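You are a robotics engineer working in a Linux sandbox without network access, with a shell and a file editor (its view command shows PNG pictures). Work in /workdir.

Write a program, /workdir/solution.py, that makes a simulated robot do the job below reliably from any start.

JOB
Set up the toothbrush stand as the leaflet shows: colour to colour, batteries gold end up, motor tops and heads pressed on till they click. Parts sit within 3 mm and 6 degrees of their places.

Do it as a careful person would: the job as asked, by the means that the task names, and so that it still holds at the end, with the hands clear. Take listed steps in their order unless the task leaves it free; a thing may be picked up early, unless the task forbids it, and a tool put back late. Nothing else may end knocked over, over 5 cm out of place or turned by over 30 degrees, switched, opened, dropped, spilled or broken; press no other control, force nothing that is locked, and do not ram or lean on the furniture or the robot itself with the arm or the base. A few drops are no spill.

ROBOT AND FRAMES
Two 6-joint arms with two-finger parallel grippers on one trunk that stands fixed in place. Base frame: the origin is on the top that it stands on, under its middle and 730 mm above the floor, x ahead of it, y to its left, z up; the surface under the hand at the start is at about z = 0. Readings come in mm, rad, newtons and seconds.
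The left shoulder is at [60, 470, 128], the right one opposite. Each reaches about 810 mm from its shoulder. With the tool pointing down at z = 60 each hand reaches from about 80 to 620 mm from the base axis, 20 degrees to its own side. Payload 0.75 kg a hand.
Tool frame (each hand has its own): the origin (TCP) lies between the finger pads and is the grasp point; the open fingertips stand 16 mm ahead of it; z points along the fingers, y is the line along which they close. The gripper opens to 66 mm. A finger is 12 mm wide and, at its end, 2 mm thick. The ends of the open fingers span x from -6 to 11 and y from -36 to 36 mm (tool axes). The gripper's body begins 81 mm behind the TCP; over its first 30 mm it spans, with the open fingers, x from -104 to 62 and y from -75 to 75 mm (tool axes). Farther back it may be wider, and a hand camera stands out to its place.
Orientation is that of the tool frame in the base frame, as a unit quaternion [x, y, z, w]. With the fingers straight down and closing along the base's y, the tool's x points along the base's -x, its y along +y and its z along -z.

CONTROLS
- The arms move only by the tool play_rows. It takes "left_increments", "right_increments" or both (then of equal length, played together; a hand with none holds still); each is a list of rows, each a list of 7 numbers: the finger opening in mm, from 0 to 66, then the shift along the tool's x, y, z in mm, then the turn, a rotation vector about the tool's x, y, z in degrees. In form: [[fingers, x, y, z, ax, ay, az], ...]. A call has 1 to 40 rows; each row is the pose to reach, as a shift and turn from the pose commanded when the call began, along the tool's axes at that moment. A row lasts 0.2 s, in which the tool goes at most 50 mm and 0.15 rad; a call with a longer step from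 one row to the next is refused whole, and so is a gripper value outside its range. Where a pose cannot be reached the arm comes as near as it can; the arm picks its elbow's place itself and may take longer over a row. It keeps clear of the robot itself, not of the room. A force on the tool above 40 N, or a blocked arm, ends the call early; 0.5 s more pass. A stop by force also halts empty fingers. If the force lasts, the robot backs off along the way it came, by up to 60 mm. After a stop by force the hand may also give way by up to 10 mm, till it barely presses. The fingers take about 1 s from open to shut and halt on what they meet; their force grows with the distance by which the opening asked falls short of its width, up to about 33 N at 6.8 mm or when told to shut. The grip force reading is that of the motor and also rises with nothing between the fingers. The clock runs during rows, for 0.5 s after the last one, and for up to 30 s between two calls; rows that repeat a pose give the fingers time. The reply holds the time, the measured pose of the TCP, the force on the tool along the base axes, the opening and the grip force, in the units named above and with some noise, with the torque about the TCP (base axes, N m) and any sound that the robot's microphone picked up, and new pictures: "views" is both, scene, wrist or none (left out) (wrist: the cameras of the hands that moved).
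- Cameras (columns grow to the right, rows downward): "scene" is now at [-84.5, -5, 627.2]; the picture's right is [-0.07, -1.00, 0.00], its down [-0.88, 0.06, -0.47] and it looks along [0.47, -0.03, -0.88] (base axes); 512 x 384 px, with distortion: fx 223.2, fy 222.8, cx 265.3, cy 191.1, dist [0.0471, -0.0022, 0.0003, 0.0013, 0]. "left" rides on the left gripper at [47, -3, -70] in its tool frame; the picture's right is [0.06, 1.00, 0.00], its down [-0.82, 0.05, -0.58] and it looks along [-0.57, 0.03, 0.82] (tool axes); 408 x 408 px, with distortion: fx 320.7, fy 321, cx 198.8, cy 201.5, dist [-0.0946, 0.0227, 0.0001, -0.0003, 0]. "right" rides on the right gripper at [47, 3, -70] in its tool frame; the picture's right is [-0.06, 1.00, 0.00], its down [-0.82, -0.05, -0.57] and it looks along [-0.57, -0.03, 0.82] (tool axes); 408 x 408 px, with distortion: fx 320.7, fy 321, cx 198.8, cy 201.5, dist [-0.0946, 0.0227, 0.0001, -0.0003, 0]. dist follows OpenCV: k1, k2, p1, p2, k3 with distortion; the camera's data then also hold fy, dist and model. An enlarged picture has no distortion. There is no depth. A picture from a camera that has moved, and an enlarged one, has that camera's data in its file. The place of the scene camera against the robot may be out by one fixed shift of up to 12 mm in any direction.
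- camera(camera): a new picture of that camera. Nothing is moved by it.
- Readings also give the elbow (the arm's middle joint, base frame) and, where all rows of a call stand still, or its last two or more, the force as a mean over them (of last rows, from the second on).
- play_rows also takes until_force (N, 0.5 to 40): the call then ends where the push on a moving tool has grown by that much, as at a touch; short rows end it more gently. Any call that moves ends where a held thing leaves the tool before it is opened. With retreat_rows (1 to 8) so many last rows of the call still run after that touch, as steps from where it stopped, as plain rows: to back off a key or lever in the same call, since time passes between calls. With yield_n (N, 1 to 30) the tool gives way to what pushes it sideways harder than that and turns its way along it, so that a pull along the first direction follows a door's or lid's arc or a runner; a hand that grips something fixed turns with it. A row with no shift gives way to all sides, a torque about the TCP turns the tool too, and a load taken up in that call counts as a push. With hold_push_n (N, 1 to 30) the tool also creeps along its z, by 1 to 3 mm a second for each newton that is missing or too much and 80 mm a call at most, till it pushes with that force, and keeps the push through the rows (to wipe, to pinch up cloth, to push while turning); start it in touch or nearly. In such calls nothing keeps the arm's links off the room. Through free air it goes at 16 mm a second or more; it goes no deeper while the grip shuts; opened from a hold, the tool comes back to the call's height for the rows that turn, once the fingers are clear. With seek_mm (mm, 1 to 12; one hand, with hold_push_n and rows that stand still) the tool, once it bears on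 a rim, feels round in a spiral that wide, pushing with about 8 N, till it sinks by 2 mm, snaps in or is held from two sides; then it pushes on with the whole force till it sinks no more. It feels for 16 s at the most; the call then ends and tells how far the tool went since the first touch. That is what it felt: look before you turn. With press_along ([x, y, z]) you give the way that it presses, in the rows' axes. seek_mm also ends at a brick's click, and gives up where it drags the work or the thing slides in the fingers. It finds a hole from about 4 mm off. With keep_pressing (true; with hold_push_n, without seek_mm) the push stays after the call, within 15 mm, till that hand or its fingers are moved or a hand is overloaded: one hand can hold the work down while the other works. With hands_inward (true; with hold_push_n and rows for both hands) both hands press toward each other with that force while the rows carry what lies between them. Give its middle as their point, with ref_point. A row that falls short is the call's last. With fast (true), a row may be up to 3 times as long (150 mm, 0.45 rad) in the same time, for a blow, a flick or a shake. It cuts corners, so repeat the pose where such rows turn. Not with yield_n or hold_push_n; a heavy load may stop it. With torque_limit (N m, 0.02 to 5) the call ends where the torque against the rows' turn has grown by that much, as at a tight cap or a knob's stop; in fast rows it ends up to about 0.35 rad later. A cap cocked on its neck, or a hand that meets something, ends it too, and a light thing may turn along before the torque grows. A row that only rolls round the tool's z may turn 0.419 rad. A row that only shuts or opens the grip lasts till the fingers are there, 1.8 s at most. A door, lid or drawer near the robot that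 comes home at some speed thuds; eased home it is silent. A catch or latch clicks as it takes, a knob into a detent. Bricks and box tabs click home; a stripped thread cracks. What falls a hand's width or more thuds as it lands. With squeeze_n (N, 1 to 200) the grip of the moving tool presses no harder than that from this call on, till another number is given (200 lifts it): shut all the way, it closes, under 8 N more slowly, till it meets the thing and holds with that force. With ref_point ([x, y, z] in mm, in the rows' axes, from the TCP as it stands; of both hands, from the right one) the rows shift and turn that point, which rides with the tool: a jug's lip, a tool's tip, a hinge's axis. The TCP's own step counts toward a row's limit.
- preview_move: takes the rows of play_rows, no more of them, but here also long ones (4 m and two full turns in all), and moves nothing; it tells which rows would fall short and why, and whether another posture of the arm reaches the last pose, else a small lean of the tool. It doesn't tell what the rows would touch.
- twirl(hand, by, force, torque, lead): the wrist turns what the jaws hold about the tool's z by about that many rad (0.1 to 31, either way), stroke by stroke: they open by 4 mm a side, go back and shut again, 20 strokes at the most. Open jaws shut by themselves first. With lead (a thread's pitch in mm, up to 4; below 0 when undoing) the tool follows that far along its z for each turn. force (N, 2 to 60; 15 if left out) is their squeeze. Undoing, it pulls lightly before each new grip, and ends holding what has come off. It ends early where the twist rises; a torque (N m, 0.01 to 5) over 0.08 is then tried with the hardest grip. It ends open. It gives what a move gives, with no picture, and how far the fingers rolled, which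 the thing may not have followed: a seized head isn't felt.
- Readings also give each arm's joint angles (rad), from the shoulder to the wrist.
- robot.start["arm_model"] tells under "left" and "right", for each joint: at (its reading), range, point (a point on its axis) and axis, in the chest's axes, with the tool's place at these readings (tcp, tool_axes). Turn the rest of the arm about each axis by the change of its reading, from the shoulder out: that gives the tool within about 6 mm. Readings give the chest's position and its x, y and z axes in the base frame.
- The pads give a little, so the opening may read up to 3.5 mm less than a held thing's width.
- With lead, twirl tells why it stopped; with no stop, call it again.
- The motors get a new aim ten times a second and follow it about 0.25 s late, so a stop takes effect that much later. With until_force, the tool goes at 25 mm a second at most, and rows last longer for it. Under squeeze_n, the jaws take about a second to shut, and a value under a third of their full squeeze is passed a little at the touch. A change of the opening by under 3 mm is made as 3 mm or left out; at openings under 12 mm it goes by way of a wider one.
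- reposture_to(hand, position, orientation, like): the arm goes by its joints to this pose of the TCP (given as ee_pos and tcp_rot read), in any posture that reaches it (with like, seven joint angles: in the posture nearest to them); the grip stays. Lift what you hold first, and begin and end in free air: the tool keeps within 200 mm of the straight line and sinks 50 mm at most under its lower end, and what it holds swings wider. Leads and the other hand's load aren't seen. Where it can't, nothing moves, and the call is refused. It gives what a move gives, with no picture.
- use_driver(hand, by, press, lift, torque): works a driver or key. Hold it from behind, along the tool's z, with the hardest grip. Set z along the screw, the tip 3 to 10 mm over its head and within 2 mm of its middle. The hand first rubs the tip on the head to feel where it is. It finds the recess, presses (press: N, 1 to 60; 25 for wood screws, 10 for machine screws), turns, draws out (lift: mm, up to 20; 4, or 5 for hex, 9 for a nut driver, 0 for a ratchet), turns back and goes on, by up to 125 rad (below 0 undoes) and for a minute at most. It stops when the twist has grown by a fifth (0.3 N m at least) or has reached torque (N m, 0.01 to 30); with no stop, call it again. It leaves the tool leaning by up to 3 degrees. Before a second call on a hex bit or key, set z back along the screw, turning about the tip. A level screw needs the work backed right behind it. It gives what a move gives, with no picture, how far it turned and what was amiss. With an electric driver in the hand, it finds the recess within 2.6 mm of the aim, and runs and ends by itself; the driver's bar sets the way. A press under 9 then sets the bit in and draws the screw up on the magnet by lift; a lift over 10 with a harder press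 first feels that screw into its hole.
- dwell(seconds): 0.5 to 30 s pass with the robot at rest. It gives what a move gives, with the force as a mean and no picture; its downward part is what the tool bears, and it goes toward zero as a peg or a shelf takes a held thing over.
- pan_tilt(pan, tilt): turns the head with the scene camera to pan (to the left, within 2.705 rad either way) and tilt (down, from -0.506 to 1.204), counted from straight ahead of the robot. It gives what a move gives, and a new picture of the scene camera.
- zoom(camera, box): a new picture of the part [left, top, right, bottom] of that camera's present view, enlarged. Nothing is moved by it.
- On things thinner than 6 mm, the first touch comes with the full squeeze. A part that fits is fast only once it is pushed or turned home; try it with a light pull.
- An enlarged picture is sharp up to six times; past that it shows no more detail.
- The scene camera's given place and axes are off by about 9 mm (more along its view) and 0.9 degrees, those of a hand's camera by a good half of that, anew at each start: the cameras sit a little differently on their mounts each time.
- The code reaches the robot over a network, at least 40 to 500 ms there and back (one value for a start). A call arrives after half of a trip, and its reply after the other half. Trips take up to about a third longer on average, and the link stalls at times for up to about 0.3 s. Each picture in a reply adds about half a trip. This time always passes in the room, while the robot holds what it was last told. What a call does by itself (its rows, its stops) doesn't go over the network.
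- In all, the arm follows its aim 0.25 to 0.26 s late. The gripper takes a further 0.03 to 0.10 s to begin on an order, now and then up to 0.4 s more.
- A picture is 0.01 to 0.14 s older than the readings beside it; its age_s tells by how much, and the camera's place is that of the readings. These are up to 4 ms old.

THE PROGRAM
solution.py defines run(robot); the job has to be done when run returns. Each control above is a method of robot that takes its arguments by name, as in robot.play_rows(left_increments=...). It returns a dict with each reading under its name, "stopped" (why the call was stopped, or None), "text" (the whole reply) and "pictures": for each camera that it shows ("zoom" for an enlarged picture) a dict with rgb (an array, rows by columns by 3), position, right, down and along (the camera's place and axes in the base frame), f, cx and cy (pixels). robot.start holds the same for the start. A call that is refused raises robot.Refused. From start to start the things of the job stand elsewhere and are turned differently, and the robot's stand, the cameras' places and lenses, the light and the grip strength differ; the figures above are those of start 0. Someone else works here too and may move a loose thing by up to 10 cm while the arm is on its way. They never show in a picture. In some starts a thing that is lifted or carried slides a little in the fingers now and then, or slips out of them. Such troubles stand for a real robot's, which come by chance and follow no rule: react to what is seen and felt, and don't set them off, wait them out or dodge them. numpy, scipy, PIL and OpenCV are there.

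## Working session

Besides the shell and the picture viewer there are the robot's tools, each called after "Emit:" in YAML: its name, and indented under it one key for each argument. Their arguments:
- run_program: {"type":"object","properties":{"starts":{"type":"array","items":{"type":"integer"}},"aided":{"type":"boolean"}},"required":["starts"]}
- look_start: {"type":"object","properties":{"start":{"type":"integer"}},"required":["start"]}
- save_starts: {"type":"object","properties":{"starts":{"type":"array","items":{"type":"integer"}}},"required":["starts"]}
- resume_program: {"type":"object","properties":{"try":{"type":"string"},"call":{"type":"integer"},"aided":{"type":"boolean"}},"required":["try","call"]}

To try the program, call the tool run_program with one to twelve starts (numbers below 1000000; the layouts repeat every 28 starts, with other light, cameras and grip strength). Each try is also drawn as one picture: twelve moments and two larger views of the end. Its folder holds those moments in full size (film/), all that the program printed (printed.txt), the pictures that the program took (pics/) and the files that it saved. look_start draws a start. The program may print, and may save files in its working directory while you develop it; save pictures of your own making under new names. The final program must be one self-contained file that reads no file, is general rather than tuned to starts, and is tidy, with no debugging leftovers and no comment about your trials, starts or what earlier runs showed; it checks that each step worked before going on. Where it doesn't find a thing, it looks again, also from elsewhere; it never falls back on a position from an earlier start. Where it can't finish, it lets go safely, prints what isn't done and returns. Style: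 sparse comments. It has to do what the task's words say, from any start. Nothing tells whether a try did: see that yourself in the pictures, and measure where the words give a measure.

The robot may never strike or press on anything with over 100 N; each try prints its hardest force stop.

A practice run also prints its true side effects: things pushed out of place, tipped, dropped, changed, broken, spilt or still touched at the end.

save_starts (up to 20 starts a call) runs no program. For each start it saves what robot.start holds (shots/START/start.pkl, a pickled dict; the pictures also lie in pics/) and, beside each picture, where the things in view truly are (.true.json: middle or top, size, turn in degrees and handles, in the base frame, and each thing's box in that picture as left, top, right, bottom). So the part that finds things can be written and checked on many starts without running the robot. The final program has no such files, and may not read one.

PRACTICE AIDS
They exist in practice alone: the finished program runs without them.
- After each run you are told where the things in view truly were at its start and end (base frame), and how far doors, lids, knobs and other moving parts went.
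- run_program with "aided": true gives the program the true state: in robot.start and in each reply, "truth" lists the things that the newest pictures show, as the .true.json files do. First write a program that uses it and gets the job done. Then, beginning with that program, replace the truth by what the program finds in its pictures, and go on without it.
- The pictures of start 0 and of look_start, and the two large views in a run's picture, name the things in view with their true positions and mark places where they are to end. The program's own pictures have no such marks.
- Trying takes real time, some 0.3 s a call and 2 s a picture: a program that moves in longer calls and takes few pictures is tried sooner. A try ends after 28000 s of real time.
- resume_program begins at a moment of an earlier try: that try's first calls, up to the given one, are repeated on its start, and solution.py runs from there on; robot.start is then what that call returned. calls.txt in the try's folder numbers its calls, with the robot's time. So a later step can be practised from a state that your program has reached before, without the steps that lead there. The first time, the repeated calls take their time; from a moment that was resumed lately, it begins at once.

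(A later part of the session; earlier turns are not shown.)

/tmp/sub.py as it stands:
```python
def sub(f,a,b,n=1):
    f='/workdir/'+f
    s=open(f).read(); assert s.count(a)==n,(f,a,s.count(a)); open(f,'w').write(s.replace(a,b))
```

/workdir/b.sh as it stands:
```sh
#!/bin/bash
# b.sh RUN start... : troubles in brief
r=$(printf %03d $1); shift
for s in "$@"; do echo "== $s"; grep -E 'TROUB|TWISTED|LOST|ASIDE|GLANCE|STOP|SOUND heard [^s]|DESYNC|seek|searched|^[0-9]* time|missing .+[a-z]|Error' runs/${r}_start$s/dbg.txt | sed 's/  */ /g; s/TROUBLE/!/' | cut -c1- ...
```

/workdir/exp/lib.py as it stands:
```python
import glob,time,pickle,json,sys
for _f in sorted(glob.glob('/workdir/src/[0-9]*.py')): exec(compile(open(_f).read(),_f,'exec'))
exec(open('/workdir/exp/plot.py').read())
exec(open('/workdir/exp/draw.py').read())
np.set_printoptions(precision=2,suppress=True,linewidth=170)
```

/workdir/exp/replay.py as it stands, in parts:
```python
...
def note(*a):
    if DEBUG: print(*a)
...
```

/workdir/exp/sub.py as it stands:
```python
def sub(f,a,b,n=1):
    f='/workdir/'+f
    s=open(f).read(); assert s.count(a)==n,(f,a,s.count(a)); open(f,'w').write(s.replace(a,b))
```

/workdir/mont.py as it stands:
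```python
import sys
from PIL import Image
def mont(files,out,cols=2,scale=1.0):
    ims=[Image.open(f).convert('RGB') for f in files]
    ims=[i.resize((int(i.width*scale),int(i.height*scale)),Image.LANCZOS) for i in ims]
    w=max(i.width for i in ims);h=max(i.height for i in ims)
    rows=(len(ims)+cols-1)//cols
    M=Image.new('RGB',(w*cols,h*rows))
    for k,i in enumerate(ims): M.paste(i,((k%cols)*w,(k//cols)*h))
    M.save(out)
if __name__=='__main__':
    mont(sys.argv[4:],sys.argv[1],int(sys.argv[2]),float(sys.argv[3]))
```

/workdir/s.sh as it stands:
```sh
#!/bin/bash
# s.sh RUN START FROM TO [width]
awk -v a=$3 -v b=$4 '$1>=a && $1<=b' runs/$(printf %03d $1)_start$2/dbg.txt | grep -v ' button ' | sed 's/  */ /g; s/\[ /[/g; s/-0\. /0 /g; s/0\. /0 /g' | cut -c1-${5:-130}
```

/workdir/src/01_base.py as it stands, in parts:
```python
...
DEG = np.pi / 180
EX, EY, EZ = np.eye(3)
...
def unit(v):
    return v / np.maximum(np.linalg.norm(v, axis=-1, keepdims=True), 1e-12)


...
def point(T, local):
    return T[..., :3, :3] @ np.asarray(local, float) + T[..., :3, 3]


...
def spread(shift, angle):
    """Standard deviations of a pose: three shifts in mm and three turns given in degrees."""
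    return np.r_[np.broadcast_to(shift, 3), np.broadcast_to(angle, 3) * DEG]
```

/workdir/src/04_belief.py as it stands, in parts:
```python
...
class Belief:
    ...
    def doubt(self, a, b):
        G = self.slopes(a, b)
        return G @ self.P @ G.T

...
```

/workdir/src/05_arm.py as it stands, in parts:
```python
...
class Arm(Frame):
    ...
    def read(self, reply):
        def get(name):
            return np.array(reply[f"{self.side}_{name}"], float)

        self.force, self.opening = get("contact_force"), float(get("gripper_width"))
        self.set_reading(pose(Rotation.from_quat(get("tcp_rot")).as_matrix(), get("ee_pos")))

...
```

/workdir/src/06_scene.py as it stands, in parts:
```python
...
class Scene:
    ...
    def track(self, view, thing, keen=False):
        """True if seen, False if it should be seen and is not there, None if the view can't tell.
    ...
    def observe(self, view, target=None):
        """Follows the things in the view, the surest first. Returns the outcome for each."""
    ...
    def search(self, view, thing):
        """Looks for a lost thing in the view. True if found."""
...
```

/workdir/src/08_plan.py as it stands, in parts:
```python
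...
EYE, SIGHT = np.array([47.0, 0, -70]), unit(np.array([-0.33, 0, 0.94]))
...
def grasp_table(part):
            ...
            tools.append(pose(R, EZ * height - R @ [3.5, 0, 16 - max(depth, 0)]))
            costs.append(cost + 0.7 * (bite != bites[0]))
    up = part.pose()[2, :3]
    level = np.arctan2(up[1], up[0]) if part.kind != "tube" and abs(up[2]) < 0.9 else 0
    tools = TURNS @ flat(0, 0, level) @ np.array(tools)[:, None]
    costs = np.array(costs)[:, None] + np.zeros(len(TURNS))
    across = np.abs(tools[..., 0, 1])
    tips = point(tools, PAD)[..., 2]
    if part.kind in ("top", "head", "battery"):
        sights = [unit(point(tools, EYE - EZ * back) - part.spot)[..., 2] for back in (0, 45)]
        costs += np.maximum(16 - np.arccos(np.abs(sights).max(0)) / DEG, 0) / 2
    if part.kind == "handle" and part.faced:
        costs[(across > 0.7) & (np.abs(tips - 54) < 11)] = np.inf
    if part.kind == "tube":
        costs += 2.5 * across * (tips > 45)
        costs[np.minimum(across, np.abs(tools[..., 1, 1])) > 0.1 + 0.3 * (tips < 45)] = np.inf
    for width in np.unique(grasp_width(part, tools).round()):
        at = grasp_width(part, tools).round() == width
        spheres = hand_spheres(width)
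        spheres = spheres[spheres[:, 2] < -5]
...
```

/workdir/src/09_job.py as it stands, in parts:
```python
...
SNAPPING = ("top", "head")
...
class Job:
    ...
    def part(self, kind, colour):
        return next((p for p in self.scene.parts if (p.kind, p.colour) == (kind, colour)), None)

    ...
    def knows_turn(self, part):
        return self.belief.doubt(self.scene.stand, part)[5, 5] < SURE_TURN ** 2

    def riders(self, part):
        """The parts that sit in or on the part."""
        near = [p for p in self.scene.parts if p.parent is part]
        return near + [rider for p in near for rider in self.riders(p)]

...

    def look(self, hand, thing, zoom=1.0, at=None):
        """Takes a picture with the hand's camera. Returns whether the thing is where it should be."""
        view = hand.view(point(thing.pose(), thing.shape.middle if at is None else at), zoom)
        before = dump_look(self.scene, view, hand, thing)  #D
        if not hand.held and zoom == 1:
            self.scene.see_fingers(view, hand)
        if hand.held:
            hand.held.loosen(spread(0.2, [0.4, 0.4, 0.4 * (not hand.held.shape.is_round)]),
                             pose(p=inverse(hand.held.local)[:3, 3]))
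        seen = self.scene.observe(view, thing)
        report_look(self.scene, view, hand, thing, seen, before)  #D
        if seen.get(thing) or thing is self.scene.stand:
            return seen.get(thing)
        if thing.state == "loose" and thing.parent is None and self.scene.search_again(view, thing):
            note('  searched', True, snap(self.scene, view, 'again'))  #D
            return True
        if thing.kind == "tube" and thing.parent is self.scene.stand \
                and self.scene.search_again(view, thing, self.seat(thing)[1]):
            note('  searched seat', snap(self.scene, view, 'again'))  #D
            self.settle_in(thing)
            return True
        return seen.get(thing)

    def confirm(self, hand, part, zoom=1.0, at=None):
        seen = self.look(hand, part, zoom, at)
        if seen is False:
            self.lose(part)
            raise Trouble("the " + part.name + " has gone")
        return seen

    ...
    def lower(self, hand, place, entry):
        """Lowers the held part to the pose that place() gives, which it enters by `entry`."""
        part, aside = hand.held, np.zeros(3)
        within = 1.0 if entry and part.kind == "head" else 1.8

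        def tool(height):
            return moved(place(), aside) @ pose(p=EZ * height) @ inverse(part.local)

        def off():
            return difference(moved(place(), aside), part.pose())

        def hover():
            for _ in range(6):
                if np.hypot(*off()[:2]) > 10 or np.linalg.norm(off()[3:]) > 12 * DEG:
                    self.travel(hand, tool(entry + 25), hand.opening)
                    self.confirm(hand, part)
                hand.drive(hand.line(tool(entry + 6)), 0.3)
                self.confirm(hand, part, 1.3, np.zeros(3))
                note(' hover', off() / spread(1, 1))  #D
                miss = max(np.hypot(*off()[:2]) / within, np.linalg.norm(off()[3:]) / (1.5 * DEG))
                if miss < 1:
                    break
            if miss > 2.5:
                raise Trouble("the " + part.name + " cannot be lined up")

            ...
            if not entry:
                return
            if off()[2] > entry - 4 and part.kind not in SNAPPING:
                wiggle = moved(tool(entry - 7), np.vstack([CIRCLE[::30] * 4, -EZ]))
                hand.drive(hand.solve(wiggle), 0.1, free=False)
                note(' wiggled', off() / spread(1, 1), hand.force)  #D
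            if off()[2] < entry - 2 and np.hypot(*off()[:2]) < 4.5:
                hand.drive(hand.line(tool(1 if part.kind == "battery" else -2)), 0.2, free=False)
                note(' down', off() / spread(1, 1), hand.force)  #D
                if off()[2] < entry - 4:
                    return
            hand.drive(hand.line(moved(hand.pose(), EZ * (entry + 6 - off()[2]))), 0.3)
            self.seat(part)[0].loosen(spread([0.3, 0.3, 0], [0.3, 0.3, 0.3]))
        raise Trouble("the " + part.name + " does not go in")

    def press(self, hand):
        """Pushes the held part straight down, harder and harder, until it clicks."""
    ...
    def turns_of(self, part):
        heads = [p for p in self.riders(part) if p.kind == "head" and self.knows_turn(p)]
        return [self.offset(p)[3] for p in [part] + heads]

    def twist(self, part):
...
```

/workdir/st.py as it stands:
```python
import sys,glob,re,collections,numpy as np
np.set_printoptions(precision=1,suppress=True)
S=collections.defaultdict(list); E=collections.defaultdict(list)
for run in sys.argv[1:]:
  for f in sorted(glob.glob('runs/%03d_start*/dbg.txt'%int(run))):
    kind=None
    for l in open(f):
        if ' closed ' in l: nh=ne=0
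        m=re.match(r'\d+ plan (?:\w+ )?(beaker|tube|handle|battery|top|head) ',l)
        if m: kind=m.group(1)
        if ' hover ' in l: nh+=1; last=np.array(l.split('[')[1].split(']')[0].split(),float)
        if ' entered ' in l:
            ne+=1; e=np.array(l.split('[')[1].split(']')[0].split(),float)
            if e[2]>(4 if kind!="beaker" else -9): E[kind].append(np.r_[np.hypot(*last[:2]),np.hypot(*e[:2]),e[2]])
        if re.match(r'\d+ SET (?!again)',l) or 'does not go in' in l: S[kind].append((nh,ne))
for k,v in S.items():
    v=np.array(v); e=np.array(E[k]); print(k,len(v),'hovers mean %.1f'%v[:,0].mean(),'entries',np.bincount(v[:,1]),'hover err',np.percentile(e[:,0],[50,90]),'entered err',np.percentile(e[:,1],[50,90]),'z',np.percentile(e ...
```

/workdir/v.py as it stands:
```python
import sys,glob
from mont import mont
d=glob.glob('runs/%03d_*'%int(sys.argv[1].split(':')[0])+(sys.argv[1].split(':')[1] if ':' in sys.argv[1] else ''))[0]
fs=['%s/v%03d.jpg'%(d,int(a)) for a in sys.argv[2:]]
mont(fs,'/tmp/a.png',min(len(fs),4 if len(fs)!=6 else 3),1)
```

```bash
cd /workdir && cat src/03_vision.py && python3 st.py 20 21 && cat exp/state.py exp/replay.py
```

```text
# Pictures. A colour is described by log(R/G), log(G/B) and the log of its brightness.

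TINTS = [  # class, share of a usual picture, mean, standard deviations, their correlation
    (WOOD, 0.35, (0.30, 0.33, 4.60), (0.06, 0.07, 0.30), 0.6),
    (BOARD, 0.15, (0.23, 0.40, 4.75), (0.04, 0.08, 0.25), 0.5),
    (WHITE, 0.15, (0.06, 0.08, 5.00), (0.045, 0.06, 0.35), 0.6),
    (BLACK, 0.10, (0.10, 0.12, 3.50), (0.10, 0.11, 0.35), 0.7),
    (RED, 0.02, (0.92, 0.14, 4.25), (0.18, 0.09, 0.35), 0.3),
    (YELLOW, 0.02, (0.22, 1.12, 4.55), (0.05, 0.25, 0.35), 0.3),
    (GREEN, 0.02, (-0.43, 0.45, 4.45), (0.14, 0.10, 0.38), -0.2),
    (BLUE, 0.02, (-0.36, -0.39, 4.35), (0.12, 0.13, 0.38), 0.7),
    (TEAL, 0.02, (-0.92, -0.03, 4.40), (0.30, 0.07, 0.35), 0.4),
    (ORANGE, 0.02, (0.72, 1.20, 4.10), (0.09, 0.28, 0.40), 0.5),
    (GOLD, 0.01, (0.47, 1.20, 4.05), (0.08, 0.30, 0.30), 0.5),
    (OTHER, 0.12, (0.15, 0.30, 4.30), (0.60, 0.70, 0.80), 0.0)]
SHARE, TINT, TINT_SPREAD, TINT_TIE = (np.array(v) for v in list(zip(*TINTS))[1:])
TINT_WEIGHT = np.linalg.inv([np.outer(s, s) * [[1, r, 0], [r, 1, 0], [0, 0, 1]]
                             for s, r in zip(TINT_SPREAD, TINT_TIE)])
CELL_LOW, CELL_SIZE, CELLS = np.array([-1.8, -1.1, 2.0]), np.array([0.03, 0.04, 0.2]), (120, 90, 20)


def class_chances(tints):
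    off = tints[:, None] - TINT
    far = np.einsum("nki,kij,nkj->nk", off, TINT_WEIGHT, off, optimize=True)
    chance = SHARE * np.sqrt(np.linalg.det(TINT_WEIGHT)) * (1 + far / 12) ** -7.5
    return chance / chance.sum(1, keepdims=True)


def agreement_table():
    """For each cell of colour space and each class: from -1 (not it) to 1 (it).

    A blank row follows, and then the cells again for pixels that can only speak against a class.
    """
    tints = CELL_LOW + (np.indices(CELLS).reshape(3, -1).T + 0.5) * CELL_SIZE
    odds = np.log(class_chances(tints) / np.maximum(SHARE, 0.08) + 1e-9)
    odds[:, OTHER] = 0
    table = np.vstack([np.clip(odds / 1.5, -1, 1), np.zeros(len(TINT))])
    for colour, alike in ((GOLD, YELLOW), (YELLOW, GOLD), (ORANGE, GOLD)):
        table[:-1, colour] = np.maximum(table[:-1, colour], np.clip(odds[:, alike] / 1.5, -1, 0.4))
    table = np.c_[table, np.maximum(table[:, ORANGE], table[:, BLACK])]
    return np.vstack([table, np.minimum(table, 0)]).astype(np.float32)


AGREEMENT = agreement_table()
IN_SHADE = AGREEMENT.copy()  # under the hand, white may look as dark as black
IN_SHADE[:, WHITE] = AGREEMENT[:, [WHITE, BLACK]].max(1)
BLANK = np.prod(CELLS)


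class View:
    """A picture without distortion, seen from the frame `camera`."""

    def __init__(self, camera, rgb, f, centre):
        self.camera, self.f, self.centre = camera, f, np.array(centre, float)
        self.size, self.agreement = np.array(rgb.shape[1::-1]), AGREEMENT
        self.rgb = np.sqrt(rgb.astype(np.float32) + 8)
        logs = np.log(cv2.GaussianBlur(rgb, (3, 3), 0.7).astype(np.float32) + 8)
        tints = logs @ np.float32([[1, 0, 1 / 3], [-1, 1, 1 / 3], [0, -1, 1 / 3]])
        filled = rgb.any(2)
        step = max(1, filled.sum() // 3000)
        tints -= self.colour_cast(tints[filled][::step])
        cell = ((tints - np.float32(CELL_LOW)) / np.float32(CELL_SIZE)).astype(np.int32)
        self.cell = np.ravel_multi_index(tuple(cell.transpose(2, 0, 1)), CELLS, "clip")
        self.cell[~filled] = BLANK
        self.cell[[0, -1]] = self.cell[:, [0, -1]] = BLANK

    @staticmethod
    def colour_cast(tints):
        cast = np.zeros(3)
        for _ in range(5):
            chance = class_chances(tints - cast)
            count = chance.sum(0) + 1e-6
            weight = np.minimum(count / len(tints) * 10, 1)[:, None, None] * TINT_WEIGHT
            off = chance.T @ tints / count[:, None] - TINT
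            cast = np.linalg.solve(weight.sum(0) + np.diag([150, 100, 8]),
                                   np.einsum("kij,kj->i", weight, off))
        return cast.astype(np.float32)

    def in_shade(self):
        view = copy.copy(self)
        view.agreement = IN_SHADE
        return view

    def project(self, points):
        return self.f * points[..., :2] / np.maximum(points[..., 2:], 1) + self.centre

    def rays(self, pixels):
        flat_rays = (pixels - self.centre) / self.f
        return unit(np.concatenate([flat_rays, np.ones_like(flat_rays[..., :1])], -1))

    def cells_at(self, pixels, cell=None):
        at = np.clip(pixels + 0.5, 0, self.size - 1).astype(int)
        return (self.cell if cell is None else cell)[at[..., 1], at[..., 0]]

    def shows(self, pixels, margin=0):
        return ((pixels > margin) & (pixels < self.size - 1 - margin)).all(-1) \
            & (self.cells_at(pixels) != BLANK)

    def slopes(self, T, points):
        """How the pixels of a thing's points move with a small shift and turn of the thing."""
        seen = apply(T, points)
        lens = np.zeros((len(points), 2, 3))
        lens[:, 0, 0] = lens[:, 1, 1] = 1
        lens[:, :, 2] = -seen[:, :2] / seen[:, 2:]
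        shift = lens * (self.f / seen[:, 2])[:, None, None] @ T[:3, :3]
        return np.concatenate([shift, np.cross(points[:, None], shift)], 2)


def first_hits(rays, solids):
    """The nearest of the solids (shape, pose in the camera) on each ray: which, how far, colour."""
    which, far = np.full(len(rays), -1), np.full(len(rays), np.inf)
    colour = np.full(len(rays), OTHER)
    for k, (shape, T) in enumerate(solids):
        middle = point(T, shape.middle)
        near = np.nonzero(middle @ middle - (rays @ middle) ** 2 < shape.radius ** 2)[0]
        if len(near):
            i, t, c = shape.cast(inverse(T)[:3, 3], rays[near] @ T[:3, :3])
            closer = t < far[near[i]]
            i = near[i[closer]]
            which[i], far[i], colour[i] = k, t[closer], c[closer]
    return which, far, colour


def in_sight(view, seen, solids):
    """Mask of the points, given in the camera, that are in the picture and behind no solid."""
    mask = (seen[..., 2] > 15) & view.shows(view.project(seen))
    mask[mask] = first_hits(unit(seen[mask]), solids)[1] > np.linalg.norm(seen[mask], axis=1) - 0.5
    return mask


def visible_skin(view, shape, T, others):
    """Mask of the skin points in sight, and the area in pixels that each stands for."""
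    places, normals, _ = shape.skin
    seen = apply(T, places)
    area = -((normals @ T[:3, :3].T) * seen).sum(1) * view.f ** 2 / np.maximum(seen[:, 2], 15) ** 3
    mask = area > 0
    mask[mask] = in_sight(view, seen[mask], [(shape, T)] + others)
    return mask, area


def skin_scores(view, shape, poses, mask=slice(None), cell=None):
    """For each pose: the pixels that have the model's colours, less those that have others."""
    places, normals, colours = (v[mask] for v in shape.skin)
    seen = apply(poses, places)
    facing = inverse(poses)[:, :3, 3] @ normals.T - (places * normals).sum(1)
    area = np.maximum(facing, 0) * view.f ** 2 / np.maximum(seen[..., 2], 15) ** 3
    return (view.agreement[view.cells_at(view.project(seen), cell), colours] * area).sum(1)


def not_glancing(shape, T, least=0.5):
    """Mask of the skin points that face the camera enough to show their own colour."""
    places, normals, _ = shape.skin
    return (unit(normals) * unit(inverse(T)[:3, 3] - places)).sum(1) > least


def skin_agreement(view, shape, T, others):
    """How well the colour that fits worst agrees, from -1 to 1, and the pixels in sight."""
    mask, area = visible_skin(view, shape, T, others)
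    mask &= shape.skin[2] != OTHER
    pixels = area[mask].sum()
    mask &= not_glancing(shape, T)
    places, colours, area = shape.skin[0][mask], shape.skin[2][mask], area[mask]
    agree = view.agreement[view.cells_at(view.project(apply(T, places))), colours]
    means = [np.average(agree[colours == c], weights=area[colours == c]) for c in set(colours)
             if area[colours == c].sum() > 0.12 * area.sum() and (colours == c).sum() > 5]
    return min(means, default=0.15), pixels


def nudged(T, steps):
    return T @ pose(turn(steps[..., 3:]), steps[..., :3])


def best_pose(T, prior, rate, count):
    """The pose within the prior that rate(poses, round) likes best, by rounds of random tries."""
    rng = np.random.default_rng(0)
    values, axes = np.linalg.eigh(prior)
    root = axes * np.sqrt(np.maximum(values, 0))
    mean, shape_of = np.zeros(6), np.eye(6) * 1.3
    for k in range(6):
        tries = mean + rng.normal(size=(count, 6)) @ shape_of.T
        tries[0] = mean
        score = rate(nudged(T, tries @ root.T), k)
        order = np.argsort((tries ** 2).sum(1) * np.abs(score).max() / 300 - score)[:max(20, count // 16)]
        mean = tries[order].mean(0)
        shape_of = np.linalg.cholesky(np.cov(tries[order].T) + 0.15 * shape_of @ shape_of.T)
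    return nudged(T, root @ mean), score[order].mean()


def align(view, shape, T, prior, mask=slice(None), cell=None, count=160):
    """The pose within the prior whose colours fit best."""
    return best_pose(T, prior, lambda poses, _: skin_scores(view, shape, poses, mask, cell), count)[0]


def edge_maps(view):
    """From coarse to fine, and for eight directions: how near each pixel is to such an edge."""
    smooth = cv2.GaussianBlur(view.rgb, (0, 0), 0.8)
    across, down = (cv2.Sobel(smooth, -1, *way) / 8 for way in ((1, 0), (0, 1)))
    slopes = np.array([np.linalg.norm(across * np.cos(a) + down * np.sin(a), axis=2)
                       for a in np.float32(np.arange(8) * np.pi / 8)])
    most = slopes.max(0) + 1e-6
    maps = np.clip((most - 0.12) / 0.35, 0, 1) * (slopes / most) ** 8
    return np.array([[cv2.GaussianBlur(cv2.dilate(layer, np.ones((size, size))), (0, 0), 0.5 + size / 3)
                      for layer in maps] for size in (7, 3, 1)])


def outline_rating(view, maps, shape, T, others):
    """A function that rates poses near T by how much of the outline lies on edges."""
    points, normal = model_edges(view, shape, T, others)[:2]
    way = np.round(np.arctan2(normal[:, 1], normal[:, 0]) * 8 / np.pi).astype(int) % 8
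    weight = apply(T, points)[:, 2] ** -2.0
    weight *= (len(points) > 15) / (weight.sum() + 1e-12)

    def rate(poses, fineness=5):
        at = np.clip(view.project(apply(poses, points)) + 0.5, 0, view.size - 1).astype(int)
        return maps[fineness // 2][way, at[..., 1], at[..., 0]] @ weight

    return rate


def model_edges(view, shape, T, others):
    """The thing's edges in sight: points, their normals in the picture and both sides' colours."""
    points, way = shape.outline(inverse(T)[:3, 3])
    seen = apply(T, points)
    pixels = view.project(seen)
    keep = (seen[:, 2] > 15) & view.shows(pixels, 5)
    points, way, seen, pixels = points[keep], way[keep], seen[keep], pixels[keep]
    normal = unit(view.project(apply(T, points + way * 0.1)) - pixels)[:, ::-1] * [1, -1]
    step = np.array([-0.3, 0.3, -2.5, 2.5])[:, None, None]
    hits = first_hits(view.rays(pixels + step * normal).reshape(-1, 3), [(shape, T)] + others)
    which, far, colour = (v.reshape(4, -1) for v in hits)
    behind = far - np.linalg.norm(seen, axis=1)
    blur = 1 + 4 * np.sqrt(seen[:, 2] / view.f)
    on = (which[:2] == 0) & (np.abs(behind[:2]) < blur)
    clear = (behind[:2] > -blur).all(0) & (which[:2] == which[2:]).all(0) \
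        & (colour[:2] == colour[2:]).all(0)
    outline = on.any(0) & (which[:2] != 0).any(0) & ((behind[:2].max(0) > 2 * blur) | ~on.all(0))
    outline &= np.where(on[0], which[1] <= 0, which[0] <= 0) | (behind[:2].max(0) > 2 * blur) \
        | (colour[0] != colour[1])
    step_down = on.any(0) & (behind[:2].max(0) > 2 * blur)
    border = (which[:2] == 0).all(0) & (colour[0] != colour[1]) & (colour[:2] != OTHER).all(0)
    keep = clear & on.any(0) & (outline | step_down & (colour[0] != colour[1]) | border)
    flip = ~on[0]
    normal[flip] *= -1
    inner, outer = np.where(flip, colour[1], colour[0]), np.where(flip, colour[0], colour[1])
    keep &= (inner != OTHER) & ((inner != outer) | (inner == WHITE))
    return points[keep], normal[keep], inner[keep], outer[keep], ~on.all(0)[keep]


def find_edges(view, pixels, normal, inner, outer, reach):
    """Offsets along the normals to the likeliest edges in the picture, and how sure each is."""
    steps = np.arange(-reach - 3, reach + 3.1, 0.5)
    line = pixels[:, None] + steps[:, None] * normal[:, None]
    side = normal[:, None, ::-1] * [1, -1]
    profile = sum(cv2.remap(view.rgb, np.float32(line + k * side), None, cv2.INTER_CUBIC,
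                            borderMode=cv2.BORDER_REPLICATE) for k in (-1, 0, 1)) / 3
    slope = np.linalg.norm(profile[:, 4:] - profile[:, :-4], axis=2)
    cells = view.cells_at(line)
    side_of = view.agreement[cells, inner[:, None]] - 0.5 * view.agreement[cells, outer[:, None]]
    change = (side_of[:, :-12] + side_of[:, 2:-10] - side_of[:, 10:-2] - side_of[:, 12:]) / 2
    darker = (outer == HOLE) * 1 - (inner == HOLE)
    fall = (profile[:, 2:-10] - profile[:, 10:-2]).mean(2) * darker[:, None]
    change = np.where(darker[:, None] != 0, fall.clip(-1, 1), change)
    before, here, after = slope[:, 3:-5], slope[:, 4:-4], slope[:, 5:-3]
    offsets = steps[6:-6]
    merit = np.log(here + 0.1) + 0.8 * change - 0.8 * (offsets / reach) ** 2
    merit[(here < before) | (here <= after)] = -99
    best = np.arange(len(pixels)), merit.argmax(1)
    bend = np.minimum(before[best] - 2 * here[best] + after[best], -1e-6)
    sure = np.clip((here[best] - 0.4) / 1.2, 0, 1) * np.clip(0.4 + 0.6 * change[best], 0.05, 1)
    return offsets[best[1]] + 0.25 * (before[best] - after[best]) / bend, sure * (merit[best] > -99)


def difference(A, B):
    """The small shift and turn, in A's axes, that leads from A to B."""
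    D = inverse(A) @ B
    return np.r_[D[:3, 3], turn_of(D[:3, :3])]


def fit_edges(view, shape, expected, prior, T, others, reach=4):
    """Fits the outline, beginning at T.

    Returns the pose, the evidence (rows H and values y with H @ step = y at unit noise)
    and the share of the edges that were found; or None if too few edges are in sight.
    """
    stiffness = np.zeros((7, 7))
    stiffness[:6, :6] = np.linalg.inv(prior + np.diag(spread(0.01, 0.01) ** 2))
    grown = 0.0
    passes = np.geomspace(2 * reach, 3, 3 + (reach > 6)).round()
    for reach, tolerance in zip(passes, (passes - 0.6) / 2):
        points, normal, inner, outer, is_outline = model_edges(view, shape, T, others)
        if len(points) < 15:
            return None
        scale = view.f / point(T, shape.middle)[2].clip(30)
        stiffness[6, 6] = 1 / (0.25 ** 2 + (0.08 * scale) ** 2)
        pixels = view.project(apply(T, points))
        offset, sure = find_edges(view, pixels, normal, inner, outer, reach)
        sure = sure * min(1, shape.pitch * scale / 3) / 0.6 ** 2
        target = (pixels * normal).sum(1) + offset
        swing = view.slopes(T, points)[:, :, 5]
        turning = np.abs((normal * swing).sum(1)) > 0.25 * scale * np.hypot(*points.T[:2]).clip(0, 15)
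        turning &= not shape.is_round
        for width in tolerance * np.array([3, 2, 1.4, 1, 1]):
            J = np.c_[np.einsum("ni,nij->nj", normal, view.slopes(T, points)), is_outline]
            J[:, 5] *= turning
            miss = target - (view.project(apply(T, points)) * normal).sum(1) - grown * is_outline
            weight = sure / (1 + (miss / width) ** 2) ** 2
            info, pull = J.T * weight @ J, J.T * weight @ miss
            off = np.r_[difference(expected, T), grown]
            off[5] *= not shape.is_round
            step = np.linalg.solve(info + stiffness, pull - stiffness @ off)
            fitted, grown_at = T, grown
            T, grown = nudged(T, step[:6]), grown + step[6]
    share = info[:6, 6] / (info[6, 6] + stiffness[6, 6])
    pull = pull[:6] - share * (pull[6] - stiffness[6, 6] * grown_at)
    values, axes = np.linalg.eigh(info[:6, :6] - np.outer(share, info[6, :6]))
    values = np.sqrt(np.maximum(values, 1e-9))
    found = (np.abs(miss) < 1.2) & (sure > 0.15 * sure.max())
    telling = inner != outer
    return fitted, (values[:, None] * axes.T, axes.T @ pull / values), \
        found[telling].sum() / max(telling.sum(), 12)
tube 18 hovers mean 2.8 entries [ 0 15  0  1  0  0  2] hover err [1.1 1.7] entered err [1.4 3. ] z [ 7.9 13.1 14.1 16.2]
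beaker 16 hovers mean 1.4 entries [ 0 16] hover err [1.1 1.6] entered err [0.9 1.8] z [-1.   0.5  1.5  2.7]
handle 64 hovers mean 1.1 entries [ 0 64] hover err [0.9 1.5] entered err [0.6 1. ] z [18.8 20.4 21.3 22.6]
battery 57 hovers mean 1.6 entries [ 0 56  0  0  0  0  0  1] hover err [0.8 1.4] entered err [0.8 1.6] z [26.7 28.2 28.9 31.4]
top 57 hovers mean 1.4 entries [ 0 57] hover err [0.9 1.6] entered err [0.8 1.7] z [5.8 6.8 7.5 8.1]
head 58 hovers mean 3.4 entries [ 0 55  1  0  1  0  1] hover err [0.7 1.3] entered err [1.4 2.8] z [ 7.3  8.7 10.  12.8]
exec(open('/workdir/exp/replay.py').read())
exec(open('/workdir/exp/debug.py').read().split('class Recorder')[1].join(['class Recorder','']).split('def guarded')[0])
_CALLS=[0];_N=[0]
class Dummy:
    start=None; Refused=Exception
def load(run,start,call=None):
    d='/workdir/runs/%03d_start%d/'%(run,start)
    calls=sorted(int(f[len(d)+5:-4]) for f in glob.glob(d+'state*.pkl'))
    c=calls[-1] if call is None else max([calls[0]]+[x for x in calls if x<=call])
    class U(pickle.Unpickler):
        def persistent_load(s,k): return Dummy if k=='robot' else globals()[k[6:]]
    return U(open(d+'state%d.pkl'%c,'rb')).load()[0]
def calls(run,start):
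    f=open('/workdir/runs/%03d_start%d/log.pkl'%(run,start),'rb'); out=[None]
    while 1:
        try: out.append(pickle.load(f))
        except EOFError: return out
_load=load
def load(*a):
    j=_load(*a); sc=j.scene
    if not hasattr(sc,'base'):
        sc.base=Frame(j.belief); sc.far_edge=650; j.planner.shunned=[]; j.trying=None
        for p in sc.parts: p.clicked=False
    return j
exec(open('/workdir/exp/lib.py').read())
from PIL import Image
DEBUG=0
def note(*a):
    if DEBUG: print(*a)
def picture(f):
    p=json.load(open(f[:-4]+'.json')); p['rgb']=np.array(Image.open(f).convert('RGB')); return p
START=pickle.load(open('/workdir/shots/0/start.pkl','rb'))
def new_scene(camera):
    B=Belief(); return Scene(B,Frame(B,None,camera,spread(8,.8)),[])
def survey_of(run):
    fs=sorted(glob.glob(run+'/pics/*.png')); k=[i for i,f in enumerate(fs) if f.endswith('scene.png')][1]
    wide=picture(fs[k]); zs=[]
    for f in fs[k+1:]:
        if 'zoom' not in f: break
        p=picture(f)
        if np.abs(np.subtract(p['position'],wide['position'])).max()>1 or len(zs)==12: break
        zs.append(p)
    M=np.zeros((1080,1952,3),np.float32); c=np.array([976,540.])
    for p in zs:
        s=1100/p['f']
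        L=cv2.warpAffine(np.float32(p['rgb'])+1,np.array([[s,0,c[0]-s*p['cx']],[0,s,c[1]-s*p['cy']]]),(1952,1080),flags=cv2.INTER_LINEAR,borderValue=(np.nan,)*3)
        new=~np.isnan(L[...,0]); sh=new&(M[...,0]>0); M[new]=L[new]*(M[sh].mean(0)/L[sh].mean(0) if sh.sum()>200 else 1)
    sc=new_scene(seen_from(wide)); return sc,View(sc.head,np.uint8(M.clip(0,255)),1100,c)
def look_of(f):
    d=pickle.load(open(f,'rb')); sc=new_scene(d['camera']); sc.head.put(None,d['camera']); sc.top=np.array([[0,0,-1.]])
    for t,(state,faced,T,P) in zip(sc.fixtures+sc.parts,d['things']):
        t.state=state; t.put(None,d['camera']@T); A=adjoint(t.local); sc.belief.P[t.slot,t.slot]=A@P@A.T
        if state=='set': t.parent=Frame(sc.belief); t.parent.state='loose'
        if t.kind=='handle' and faced: t.shape=handle_shape(t.key,True)
    for t in sc.parts:
        if t.state=='held':
            F=d['camera']@d['fingers'][0][1]; hand=Frame(sc.belief,None,F); t.hang_on(hand); sc.head.hang_on(hand)
    old=sc.solids; sc.solids=lambda v,but: old(v,but)+[(fingers_shape(round(o,1)),T) for o,T in d['fingers']]
    return sc,View(sc.head,cv2.imdecode(d['rgb'],1),d['f'],d['centre']),(sc.fixtures+sc.parts)[d['target']]
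def overlay(sc,v,k=1,only=None):
    im=canvas(v,k)
    for th in only or sc.known(): draw(im,v,th.shape,inverse(v.camera.pose())@th.pose(),sc.solids(v,th),k=k)
    return im
def closeup(f,size=400,mm=22,at=None,thing=None,track=True,edges=True):
    sc,v,t=look_of(f); t=t if thing is None else [x for x in sc.known() if x.name==thing][0]
    r=sc.track(v,t) if track else None
    T=inverse(v.camera.pose())@t.pose(); p=point(T,t.shape.middle if at is None else at); u=v.project(p); k=size/2/(mm*v.f/p[2])
    M=np.array([[k,0,size/2-k*u[0]],[0,k,size/2-k*u[1]]]); im=cv2.warpAffine(canvas(v),M,(size,size),flags=cv2.INTER_CUBIC)
    if edges:
        for q in v.project(apply(T,model_edges(v,t.shape,T,sc.solids(v,t))[0]))*k+M[:,2]: cv2.circle(im,tuple(int(a+.5) for a in q),1,(255,0,255),-1)
    cv2.putText(im,'%s %s'%(f[-7:-4],r),(3,14),0,.5,(255,255,0)); return im
```

```bash
cd /workdir && cat > /tmp/down.py <<'E'
import glob,re,numpy as np,collections,sys
D=collections.defaultdict(list)
for r in sys.argv[1:]:
  for f in glob.glob('runs/%03d_start*/dbg.txt'%int(r)):
    kind=None
    for l in open(f):
        m=re.match(r'\d+ plan (?:\w+ )?(\w+) cost',l)
        if m: kind=m.group(1)
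        if ' down ' in l:
            D[kind].append([float(x) for x in re.search(r'\[(.*?)\]',l).group(1).split()])
np.set_printoptions(precision=1,suppress=True,linewidth=200)
for k,v in D.items():
    v=np.array(v); print(k,len(v),'z',np.percentile(v[:,2],[0,10,50,90,97,100]),'lat',np.percentile(np.hypot(v[:,0],v[:,1]),[50,90,100]),'tilt',np.percentile(np.hypot(v[:,3],v[:,4]),[50,90,100]),'yaw',np.percentile(abs(v[:,5]),[50,90,100]))
E
python3 /tmp/down.py 19 20 21; ./b.sh 21 16 19; cat exp/e8.py
```

```text
beaker 20 z [-3.3 -2.4 -1.5  0.5  1.6  1.7] lat [0.8 1.4 2.6] tilt [0.1 0.5 0.5] yaw [0.1 0.2 0.4]
tube 21 z [-2.6 -1.4  0.8  3.   7.6 11. ] lat [1.1 2.1 7. ] tilt [0.3 0.6 1.3] yaw [0.1 0.4 0.5]
handle 81 z [-1.6 -1.1 -0.1  1.   2.4 23.1] lat [ 0.6  1.1 11.2] tilt [0.2 0.4 3.5] yaw [0.1 0.2 0.6]
battery 73 z [-1.   0.3  1.7  3.2  4.3  8.5] lat [0.6 1.2 2. ] tilt [0.1 0.3 0.6] yaw [0.1 0.3 0.3]
top 73 z [-1.8 -0.4  0.2  1.4  2.4 11.2] lat [1.2 2.3 5.5] tilt [0.3 0.7 1.7] yaw [0.1 0.3 0.4]
head 73 z [1.4 2.3 4.4 6.8 7.6 8.1] lat [2.5 4.2 6.5] tilt [1.  1.5 1.9] yaw [0.1 0.4 0.7]
== 16
17 survey 1 missing ['battery'] | 50 ASIDE green handle | 194 ! the blue handle has gone | (+1) 226 survey 63 missing ['blue handle'] | 228 seek blue handle False 64 | (+12) 257 seek blue handle True 77 | 261 GLANCE blue handle 78 | 261 ! the blue handle has been moved | 275 LOST blue handle | 275 survey 79 missing ['blue handle'] | (+1) 603 time 788 | 
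== 19
17 survey 1 missing ['leaflet'] | 718 TWISTED green handle 0.10239495094526022 | 731 TWISTED green handle -0.8430864431825732 | 732 time 1055 | 
def run(robot):
    def f():
        job=Job(Recorder(robot)); job.prepare(); job.work(); job.finish(); checkpoint(job,job.scene.stand); summary(job)
    guarded(f)
```

```bash
cd /workdir && cat > /tmp/ed.py <<'E'
exec(open('exp/sub.py').read())
sub('src/08_plan.py','''    if part.kind in ("top", "head", "battery"):
        sights = [unit(point(tools, EYE - EZ * back) - part.spot)[..., 2] for back in (0, 45)]
        costs += np.maximum(16 - np.arccos(np.abs(sights).max(0)) / DEG, 0) / 2
''','''    sights = unit(np.array([point(tools, EYE - EZ * back) - part.spot for back in (0, 45)]))
    costs += 0.6 * np.maximum(17 - np.arccos(np.abs(sights[..., 2]).max(0)) / DEG, 0)
    if part.kind == "head":
        costs += 8 * np.maximum(np.abs(unit(sights[0, ..., :2])[..., 0]) - 0.7, 0)
''')
sub('src/09_job.py','''        within = 1.0 if entry and part.kind == "head" else 1.8
''','''        within, zoom = (1.0, 1.0) if entry and part.kind == "head" else (1.8, 1.3)
''')
sub('src/09_job.py','''self.confirm(hand, part, 1.3, np.zeros(3))''','''self.confirm(hand, part, zoom, np.zeros(3))''')
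sub('src/09_job.py','''                note(' down', off() / spread(1, 1), hand.force)  #D
                if off()[2] < entry - 4:
                    return
''','''                note(' down', off() / spread(1, 1), hand.force)  #D
                if part.kind == "head":
                    self.look(hand, part, alone=True)
                    note(' turn', off()[5] / DEG)  #D
                deep = entry - 4 if part.kind in SNAPPING else min(entry - 4, 5 + 2 * attempt)
                if part.clicked or off()[2] < deep and abs(off()[5]) < (3 + attempt) * DEG:
                    return
''')
sub('src/09_job.py','''    def look(self, hand, thing, zoom=1.0, at=None):''','''    def look(self, hand, thing, zoom=1.0, at=None, alone=False):''')
sub('src/09_job.py','''        seen = self.scene.observe(view, thing)
        report_look''','''        seen = {thing: self.scene.track(view, thing)} if alone else self.scene.observe(view, thing)
        report_look''')
sub('src/09_job.py','''        heads = [p for p in self.riders(part) if p.kind == "head" and self.knows_turn(p)]
''','''        heads = [p for p in self.riders(part)
                 if p.kind == "head" and self.belief.doubt(part, p)[5, 5] < (2.5 * DEG) ** 2]
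''')
E
python3 /tmp/ed.py; cat src/04_belief.py; ./s.sh 21 19 640 740 | grep -v '  v[0-9]' | head -70
```

```text
# The filter. Frames hang on each other, and each adds its errors to one covariance.

class Belief:
    def __init__(self):
        self.P = np.zeros((0, 0))
        self.frames = []

    def add(self, node, sigma):
        n = len(self.P)
        self.frames.append(node)
        self.P = np.pad(self.P, (0, len(sigma)))
        self.P[n:, n:] = np.diag(np.square(sigma))
        return slice(n, len(self.P))

    def slopes(self, a, b):
        """How the pose of b as seen from a changes with the errors, in b's axes."""
        return adjoint(inverse(b.pose())) @ (b.jacobian() - a.jacobian())

    def doubt(self, a, b):
        G = self.slopes(a, b)
        return G @ self.P @ G.T

    def fuse(self, a, b, measured, H, y, noise):
        """Takes in that b lies at `measured` from a, give or take a step with H @ step = y."""
        total = np.zeros(len(self.P))
        for _ in range(3):
            now = inverse(a.pose()) @ b.pose()
            C = H @ adjoint(inverse(measured) @ now) @ self.slopes(a, b)
            gain = np.linalg.solve(C @ self.P @ C.T + noise, C @ self.P).T
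            new = gain @ (y - H @ difference(measured, now) + C @ total)
            for node in self.frames:
                node.correct((new - total)[node.slot])
            total = new
        self.P -= gain @ (C @ self.P)
        self.P = (self.P + self.P.T) / 2


class Frame:
    """A pose that is fixed to a parent frame; its error is a twist in the parent's axes."""

    def __init__(self, belief, parent=None, local=np.eye(4), sigma=np.zeros(6)):
        self.belief, self.parent, self.local = belief, parent, local
        self.slot = belief.add(self, np.zeros(6))
        self.loosen(sigma)

    def pose(self):
        return self.parent.pose() @ self.local if self.parent else self.local

    def jacobian(self):
        J = self.parent.jacobian() if self.parent else np.zeros((6, len(self.belief.P)))
        J[:, self.slot] += adjoint(self.parent.pose()) if self.parent else np.eye(6)
        return J

    def correct(self, step):
        if step.any():
            mean_turn = turn(np.outer([0.1127, 0.5, 0.8873], step[3:])).T @ [5, 8, 5] / 18
            self.local = pose(turn(step[3:]), step[:3] @ mean_turn) @ self.local

    def put(self, parent, local, sigma=np.zeros(6)):
        """Starts afresh at a pose in the parent."""
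        self.parent, self.local = parent, local
        self.belief.P[self.slot] = self.belief.P[:, self.slot] = 0
        self.loosen(sigma)

    def loosen(self, sigma, about=np.eye(4)):
        """Adds doubt, given as shifts and turns of the local frame `about`."""
        A = adjoint(self.local @ about) * sigma
        self.belief.P[self.slot, self.slot] += A @ A.T

    def hang_on(self, parent):
        """Changes the parent and keeps the pose and what is known of it."""
        G, local, P = self.jacobian(), self.pose(), self.belief.P
        if parent:
            G = adjoint(inverse(parent.pose())) @ (G - parent.jacobian())
            local = inverse(parent.pose()) @ local
        self.parent, self.local = parent, local
        P[self.slot] = G @ P
        P[:, self.slot] = P @ G.T
641 v209 True d [0 0.1 -0.1 -0.1 0.1 0 ] cam 0.0 n1
641 hover [0 1.2 4.6 0 -0.1 -0.4]
642 entered [0.2 1.5 0.1 0.3 0.3 -0.1] [-1.7 1.5 6.8]
645 v210 True d [0.5 3. -0.3 -1. -0.1 -0.7] cam 2.8 n2
645 ===== red head 942s
645 plan red head cost 0.8 left tilt 0 at 10 room 9.5
649 v211 True d [3. 1.5 -4.3 1.3 -0.3 0.4] cam 4.8 n1
649 plan red head cost 0.7 left tilt 0 at 10 room 9.9
651 v212 True d [0 0.1 1.2 0.1 0 -0.1] cam 1.0 n1
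654 v213 True d [0.2 0.4 0.8 0.2 0 0 ] cam 0.8 n1
655 at grasp [0 0.3 -0.4 0.1 0.1 0 ]
656 closed 11.6 want 11.8 28.2
658 v214 True d [-0.4 0.5 -0.2 1. -0.5 -0.5] cam 0.0 n1
658 goes to 0 [287.2 110.5 138.6] left 0.0
660 v215 True d [0 0.1 0 -0.1 0 0 ] cam 3.6 n6
662 v216 True d [0 0 0.1 0 0 0 ] cam 0.5 n6
662 hover [-1.1 -1.6 21.5 0.1 -0.1 -0.2]
664 v217 True d [0 0 0 -0.1 0 0 ] cam 0.4 n5
664 hover [-0.8 -0.2 19.5 0 0.1 0.1]
665 entered [0.7 -0.1 8.2 -0.2 -0.3 0 ] [2.1 -3.3 7.6]
666 down [1.4 -1.4 4.2 -0.5 -0.6 0 ] [0.8 -3.2 11.1]
667 press 6 [1.1 0.1 4.1 -0.1 -0.4 0 ] [-3.9 5.3 7.2] dq [0 0 0 0.1 0.4 0 ]
668 press 10 [0.6 -0.2 2.8 -0.1 -0.2 0 ] [-2.2 3.4 10.8] dq [0 0.2 0 -0.1 0.4 0.1]
669 SOUND heard snap
669 press 14 [0.4 0.4 -1.1 0.4 0 0 ] [0.9 -1.8 12.9] dq [0 0.6 0.2 0 0.3 0 ]
672 v218 True d [0.2 -0.5 0.8 -0.3 0.1 -0.3] cam 1.0 n9 GONE beaker
672 SET red head [0.1 -0.2 0.1 -0.3] True
672 ===== stand 983s
685 survey 219 missing []
687 v220 True d [3.9 -1.9 1.9 -0.3 -0.9 -1.9] cam 2.6 n14
690 v221 True d [-0.4 -0.6 2.5 0 0 -0.1] cam 2.4 n7
692 v222 True d [-0.1 0.4 -0.2 0.1 -0.1 -0.8] cam 0.3 n12
694 v223 True d [0.5 -0.4 0.6 -0.1 0.1 -0.6] cam 1.1 n8
696 v224 True d [0.3 -0.3 -0.2 0 0 0.5] cam 0.5 n11
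698 v225 True d [0.1 0.2 0.1 0 0 -0.7] cam 0.2 n13
700 v226 True d [0.1 0 0.2 0 0 0.4] cam 0.1 n13
702 v227 True d [0 -0.2 0.4 0 -0.1 0.4] cam 0.4 n15
704 v228 True d [-0.2 -0.1 -0.2 0 0 0 ] cam 0.3 n15
704 REVIEW [('tube', '-1.0', '1.1'), ('red handle', '-1.4', '1.1'), ('yellow handle', '0.7', '0.9'), ('green handle', '0.1', '1.1'
704 ===== green handle 1021s
704 plan green handle cost 1.9 right tilt 50 at 56 room 8.3
707 v229 True d [-1.6 -0.4 0.6 0.2 -0.3 0.4] cam 2.9 n7
707 plan green handle cost 1.7 right tilt 50 at 56 room 8.3
709 v230 True d [0.1 -0.4 -0.1 -0.1 0 -0.1] cam 0.3 n3
711 v231 True d [-0.2 0.1 -0.2 0 0 0 ] cam 0.2 n3
713 at grasp [-1. -0.7 -0.3 -0.1 -0.3 -0.6]
714 closed 25.4 want 26.0 28.0
715 twisted -0.19131989774414057
718 v232 True d [-0.4 0.4 1.3 0.3 -0.7 0.2] cam 1.4 n7
718 TWISTED green handle 0.10239495094526022
718 ===== green handle 1039s
718 plan green handle cost 1.8 right tilt 50 at 68 room 6.2
720 v233 True d [-0.1 -0.1 0 0.1 0 0.2] cam 0.4 n10
720 plan green handle cost 1.8 right tilt 50 at 68 room 6.2
722 v234 True d [0.2 -0.1 -0.6 -0.1 0.2 0 ] cam 0.6 n3
724 v235 True d [-0.1 -0.3 0.1 0 0.1 -0.1] cam 0.3 n3
726 at grasp [-1.1 -0.5 0.7 -0.1 0.2 -0.2]
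727 closed 25.1 want 26.0 27.7
728 twisted -0.35187840909724244
731 v236 True d [-1.2 0.6 0.8 0.3 -0.7 -0.4] cam 1.3 n8
731 TWISTED green handle -0.8430864431825732
732 ===== stand 1055s
732 end stand loose [321.1 27.6 22.3] tilt 0.1 yaw -90.3
732 end leaflet loose [606.5 56.3 135.3] tilt 0.1 yaw -86.5
732 end board loose [319.5 280.6 9.9] tilt 0.0 yaw -88.8
732 end board loose [329.6 -234.6 11. ] tilt 0.0 yaw -90.4
732 end beaker set [349. 81.6 52.6] tilt 0.6 yaw -255.3
732 end tube set [349. -26.4 71.1] tilt 0.9 yaw 88.8
732 end red handle set [287.3 109. 54.4] tilt 0.3 yaw -91.7
732 end yellow handle set [287. 54.9 54.5] tilt 0.3 yaw -89.9
```

```bash
cd /workdir && ls runs/021_start16/pics | sed -n '100,125p' | tr '\n' ' '; ls runs/021_start16/*.pkl | grep state | tr '\n' ' '; ./s.sh 21 16 176 280 | cut -c1-110; python3 v.py 21:16 63 77
```

```text
116_zoom.png 122_zoom.json 122_zoom.png 126_zoom.json 126_zoom.png 128_zoom.json 128_zoom.png 129_zoom.json 129_zoom.png 130_zoom.json 130_zoom.png 132_zoom.json 132_zoom.png 136_zoom.json 136_zoom.png 140_zoom.json 140_zoom.png 142_zoom.json 142_zoom.png 145_zoom.json 145_zoom.png 150_zoom.json 150_zoom.png 154_zoom.json 154_zoom.png 155_zoom.json runs/021_start16/state101.pkl runs/021_start16/state126.pkl runs/021_start16/state148.pkl runs/021_start16/state169.pkl runs/021_start16/state208.pkl runs/021_start16/state226.pkl runs/021_start16/state250.pkl runs/021_start16/state257.pkl runs/021_start16/state275.pkl runs/021_start16/state28.pkl runs/021_start16/state295.pkl runs/021_start16/state322.pkl runs/021_start16/state349.pkl runs/021_start16/state384.pkl runs/021_start16/state413.pkl runs/021_start16/state435.pkl runs/021_start16/state459.pkl runs/021_start16/state478.pkl runs/021_start16/state50.pkl runs/021_start16/state503.pkl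 runs/021_start16/state537.pkl runs/021_start16/state572.pkl runs/021_start16/state603.pkl runs/021_start16/state76.pkl 178 v55 None d [0 0 0 0 0 0.] cam 0.0 n0
178 at grasp [0.2 -0.9 -0.2 0 0 0.1]
179 closed 23.9 want 26.0 33.2
181 v56 True d [0 -5.5 0.4 -8.1 0 0 ] cam 0.0 n1
181 goes to 0 [291.8 -152.1 17.2] left 3.0
183 v57 True d [0 0.2 -0.2 0.3 0 0 ] cam 2.0 n5
185 v58 True d [0 0.2 -0.1 0.2 -0.1 0 ] cam 0.6 n4
185 hover [-0.5 -0.3 36.2 0.2 -0.1 -0.2]
186 entered [-0.1 -1.7 24.7 -0.7 -0.2 -0.1] [7.4 -15.3 5.1]
187 wiggled [0.3 -3. 24.4 -0.9 -0.4 0 ] [9.2 -18.3 3.6]
188 down [1.3 -11.1 23.1 -3.4 -1. -0.1] [3.4 -12.7 14.4]
191 v59 None d [0 0.2 0 0 0 0 ] cam 0.4 n5
191 SET blue handle [8. 20.2 3.4 -0.1] False
194 v60 False d [0.7 2.2 0.6 0.1 0.1 0 ] cam 2.2 n8 GONE blue handle
194 TROUBLE the blue handle has gone
208 survey 61 missing []
208 ===== blue handle 275s
208 plan blue handle cost 8.6 right tilt -59 at 40 room 4.1
212 v62 False d [0 0 0 0 0 0.] cam 0.0 n0 GONE blue handle green handle
212 TROUBLE the blue handle has gone
226 survey 63 missing ['blue handle']
226 ===== blue handle 297s
228 seek blue handle False 64
230 seek blue handle False 65
232 seek blue handle False 66
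234 seek blue handle False 67
236 seek blue handle False 68
239 seek blue handle False 69
241 seek blue handle False 70
243 seek blue handle False 71
246 seek blue handle False 72
248 seek blue handle False 73
250 seek blue handle False 74
250 ===== blue handle 331s
252 seek blue handle False 75
254 seek blue handle False 76
257 seek blue handle True 77
257 ===== blue handle 344s
257 plan blue handle cost 11.1 right tilt 50 at 15 room 3.7
261 GLANCE blue handle 78
261 TROUBLE the blue handle has been moved
275 LOST blue handle
275 survey 79 missing ['blue handle']
275 ===== battery 371s
275 plan battery cost 3.5 left tilt 0 at 42 room 20.0
279 v80 True d [0.4 -0.6 -1.1 -0.1 -0.4 0.1] cam 1.3 n2
279 plan battery cost 3.5 left tilt 0 at 42 room 20.0
```

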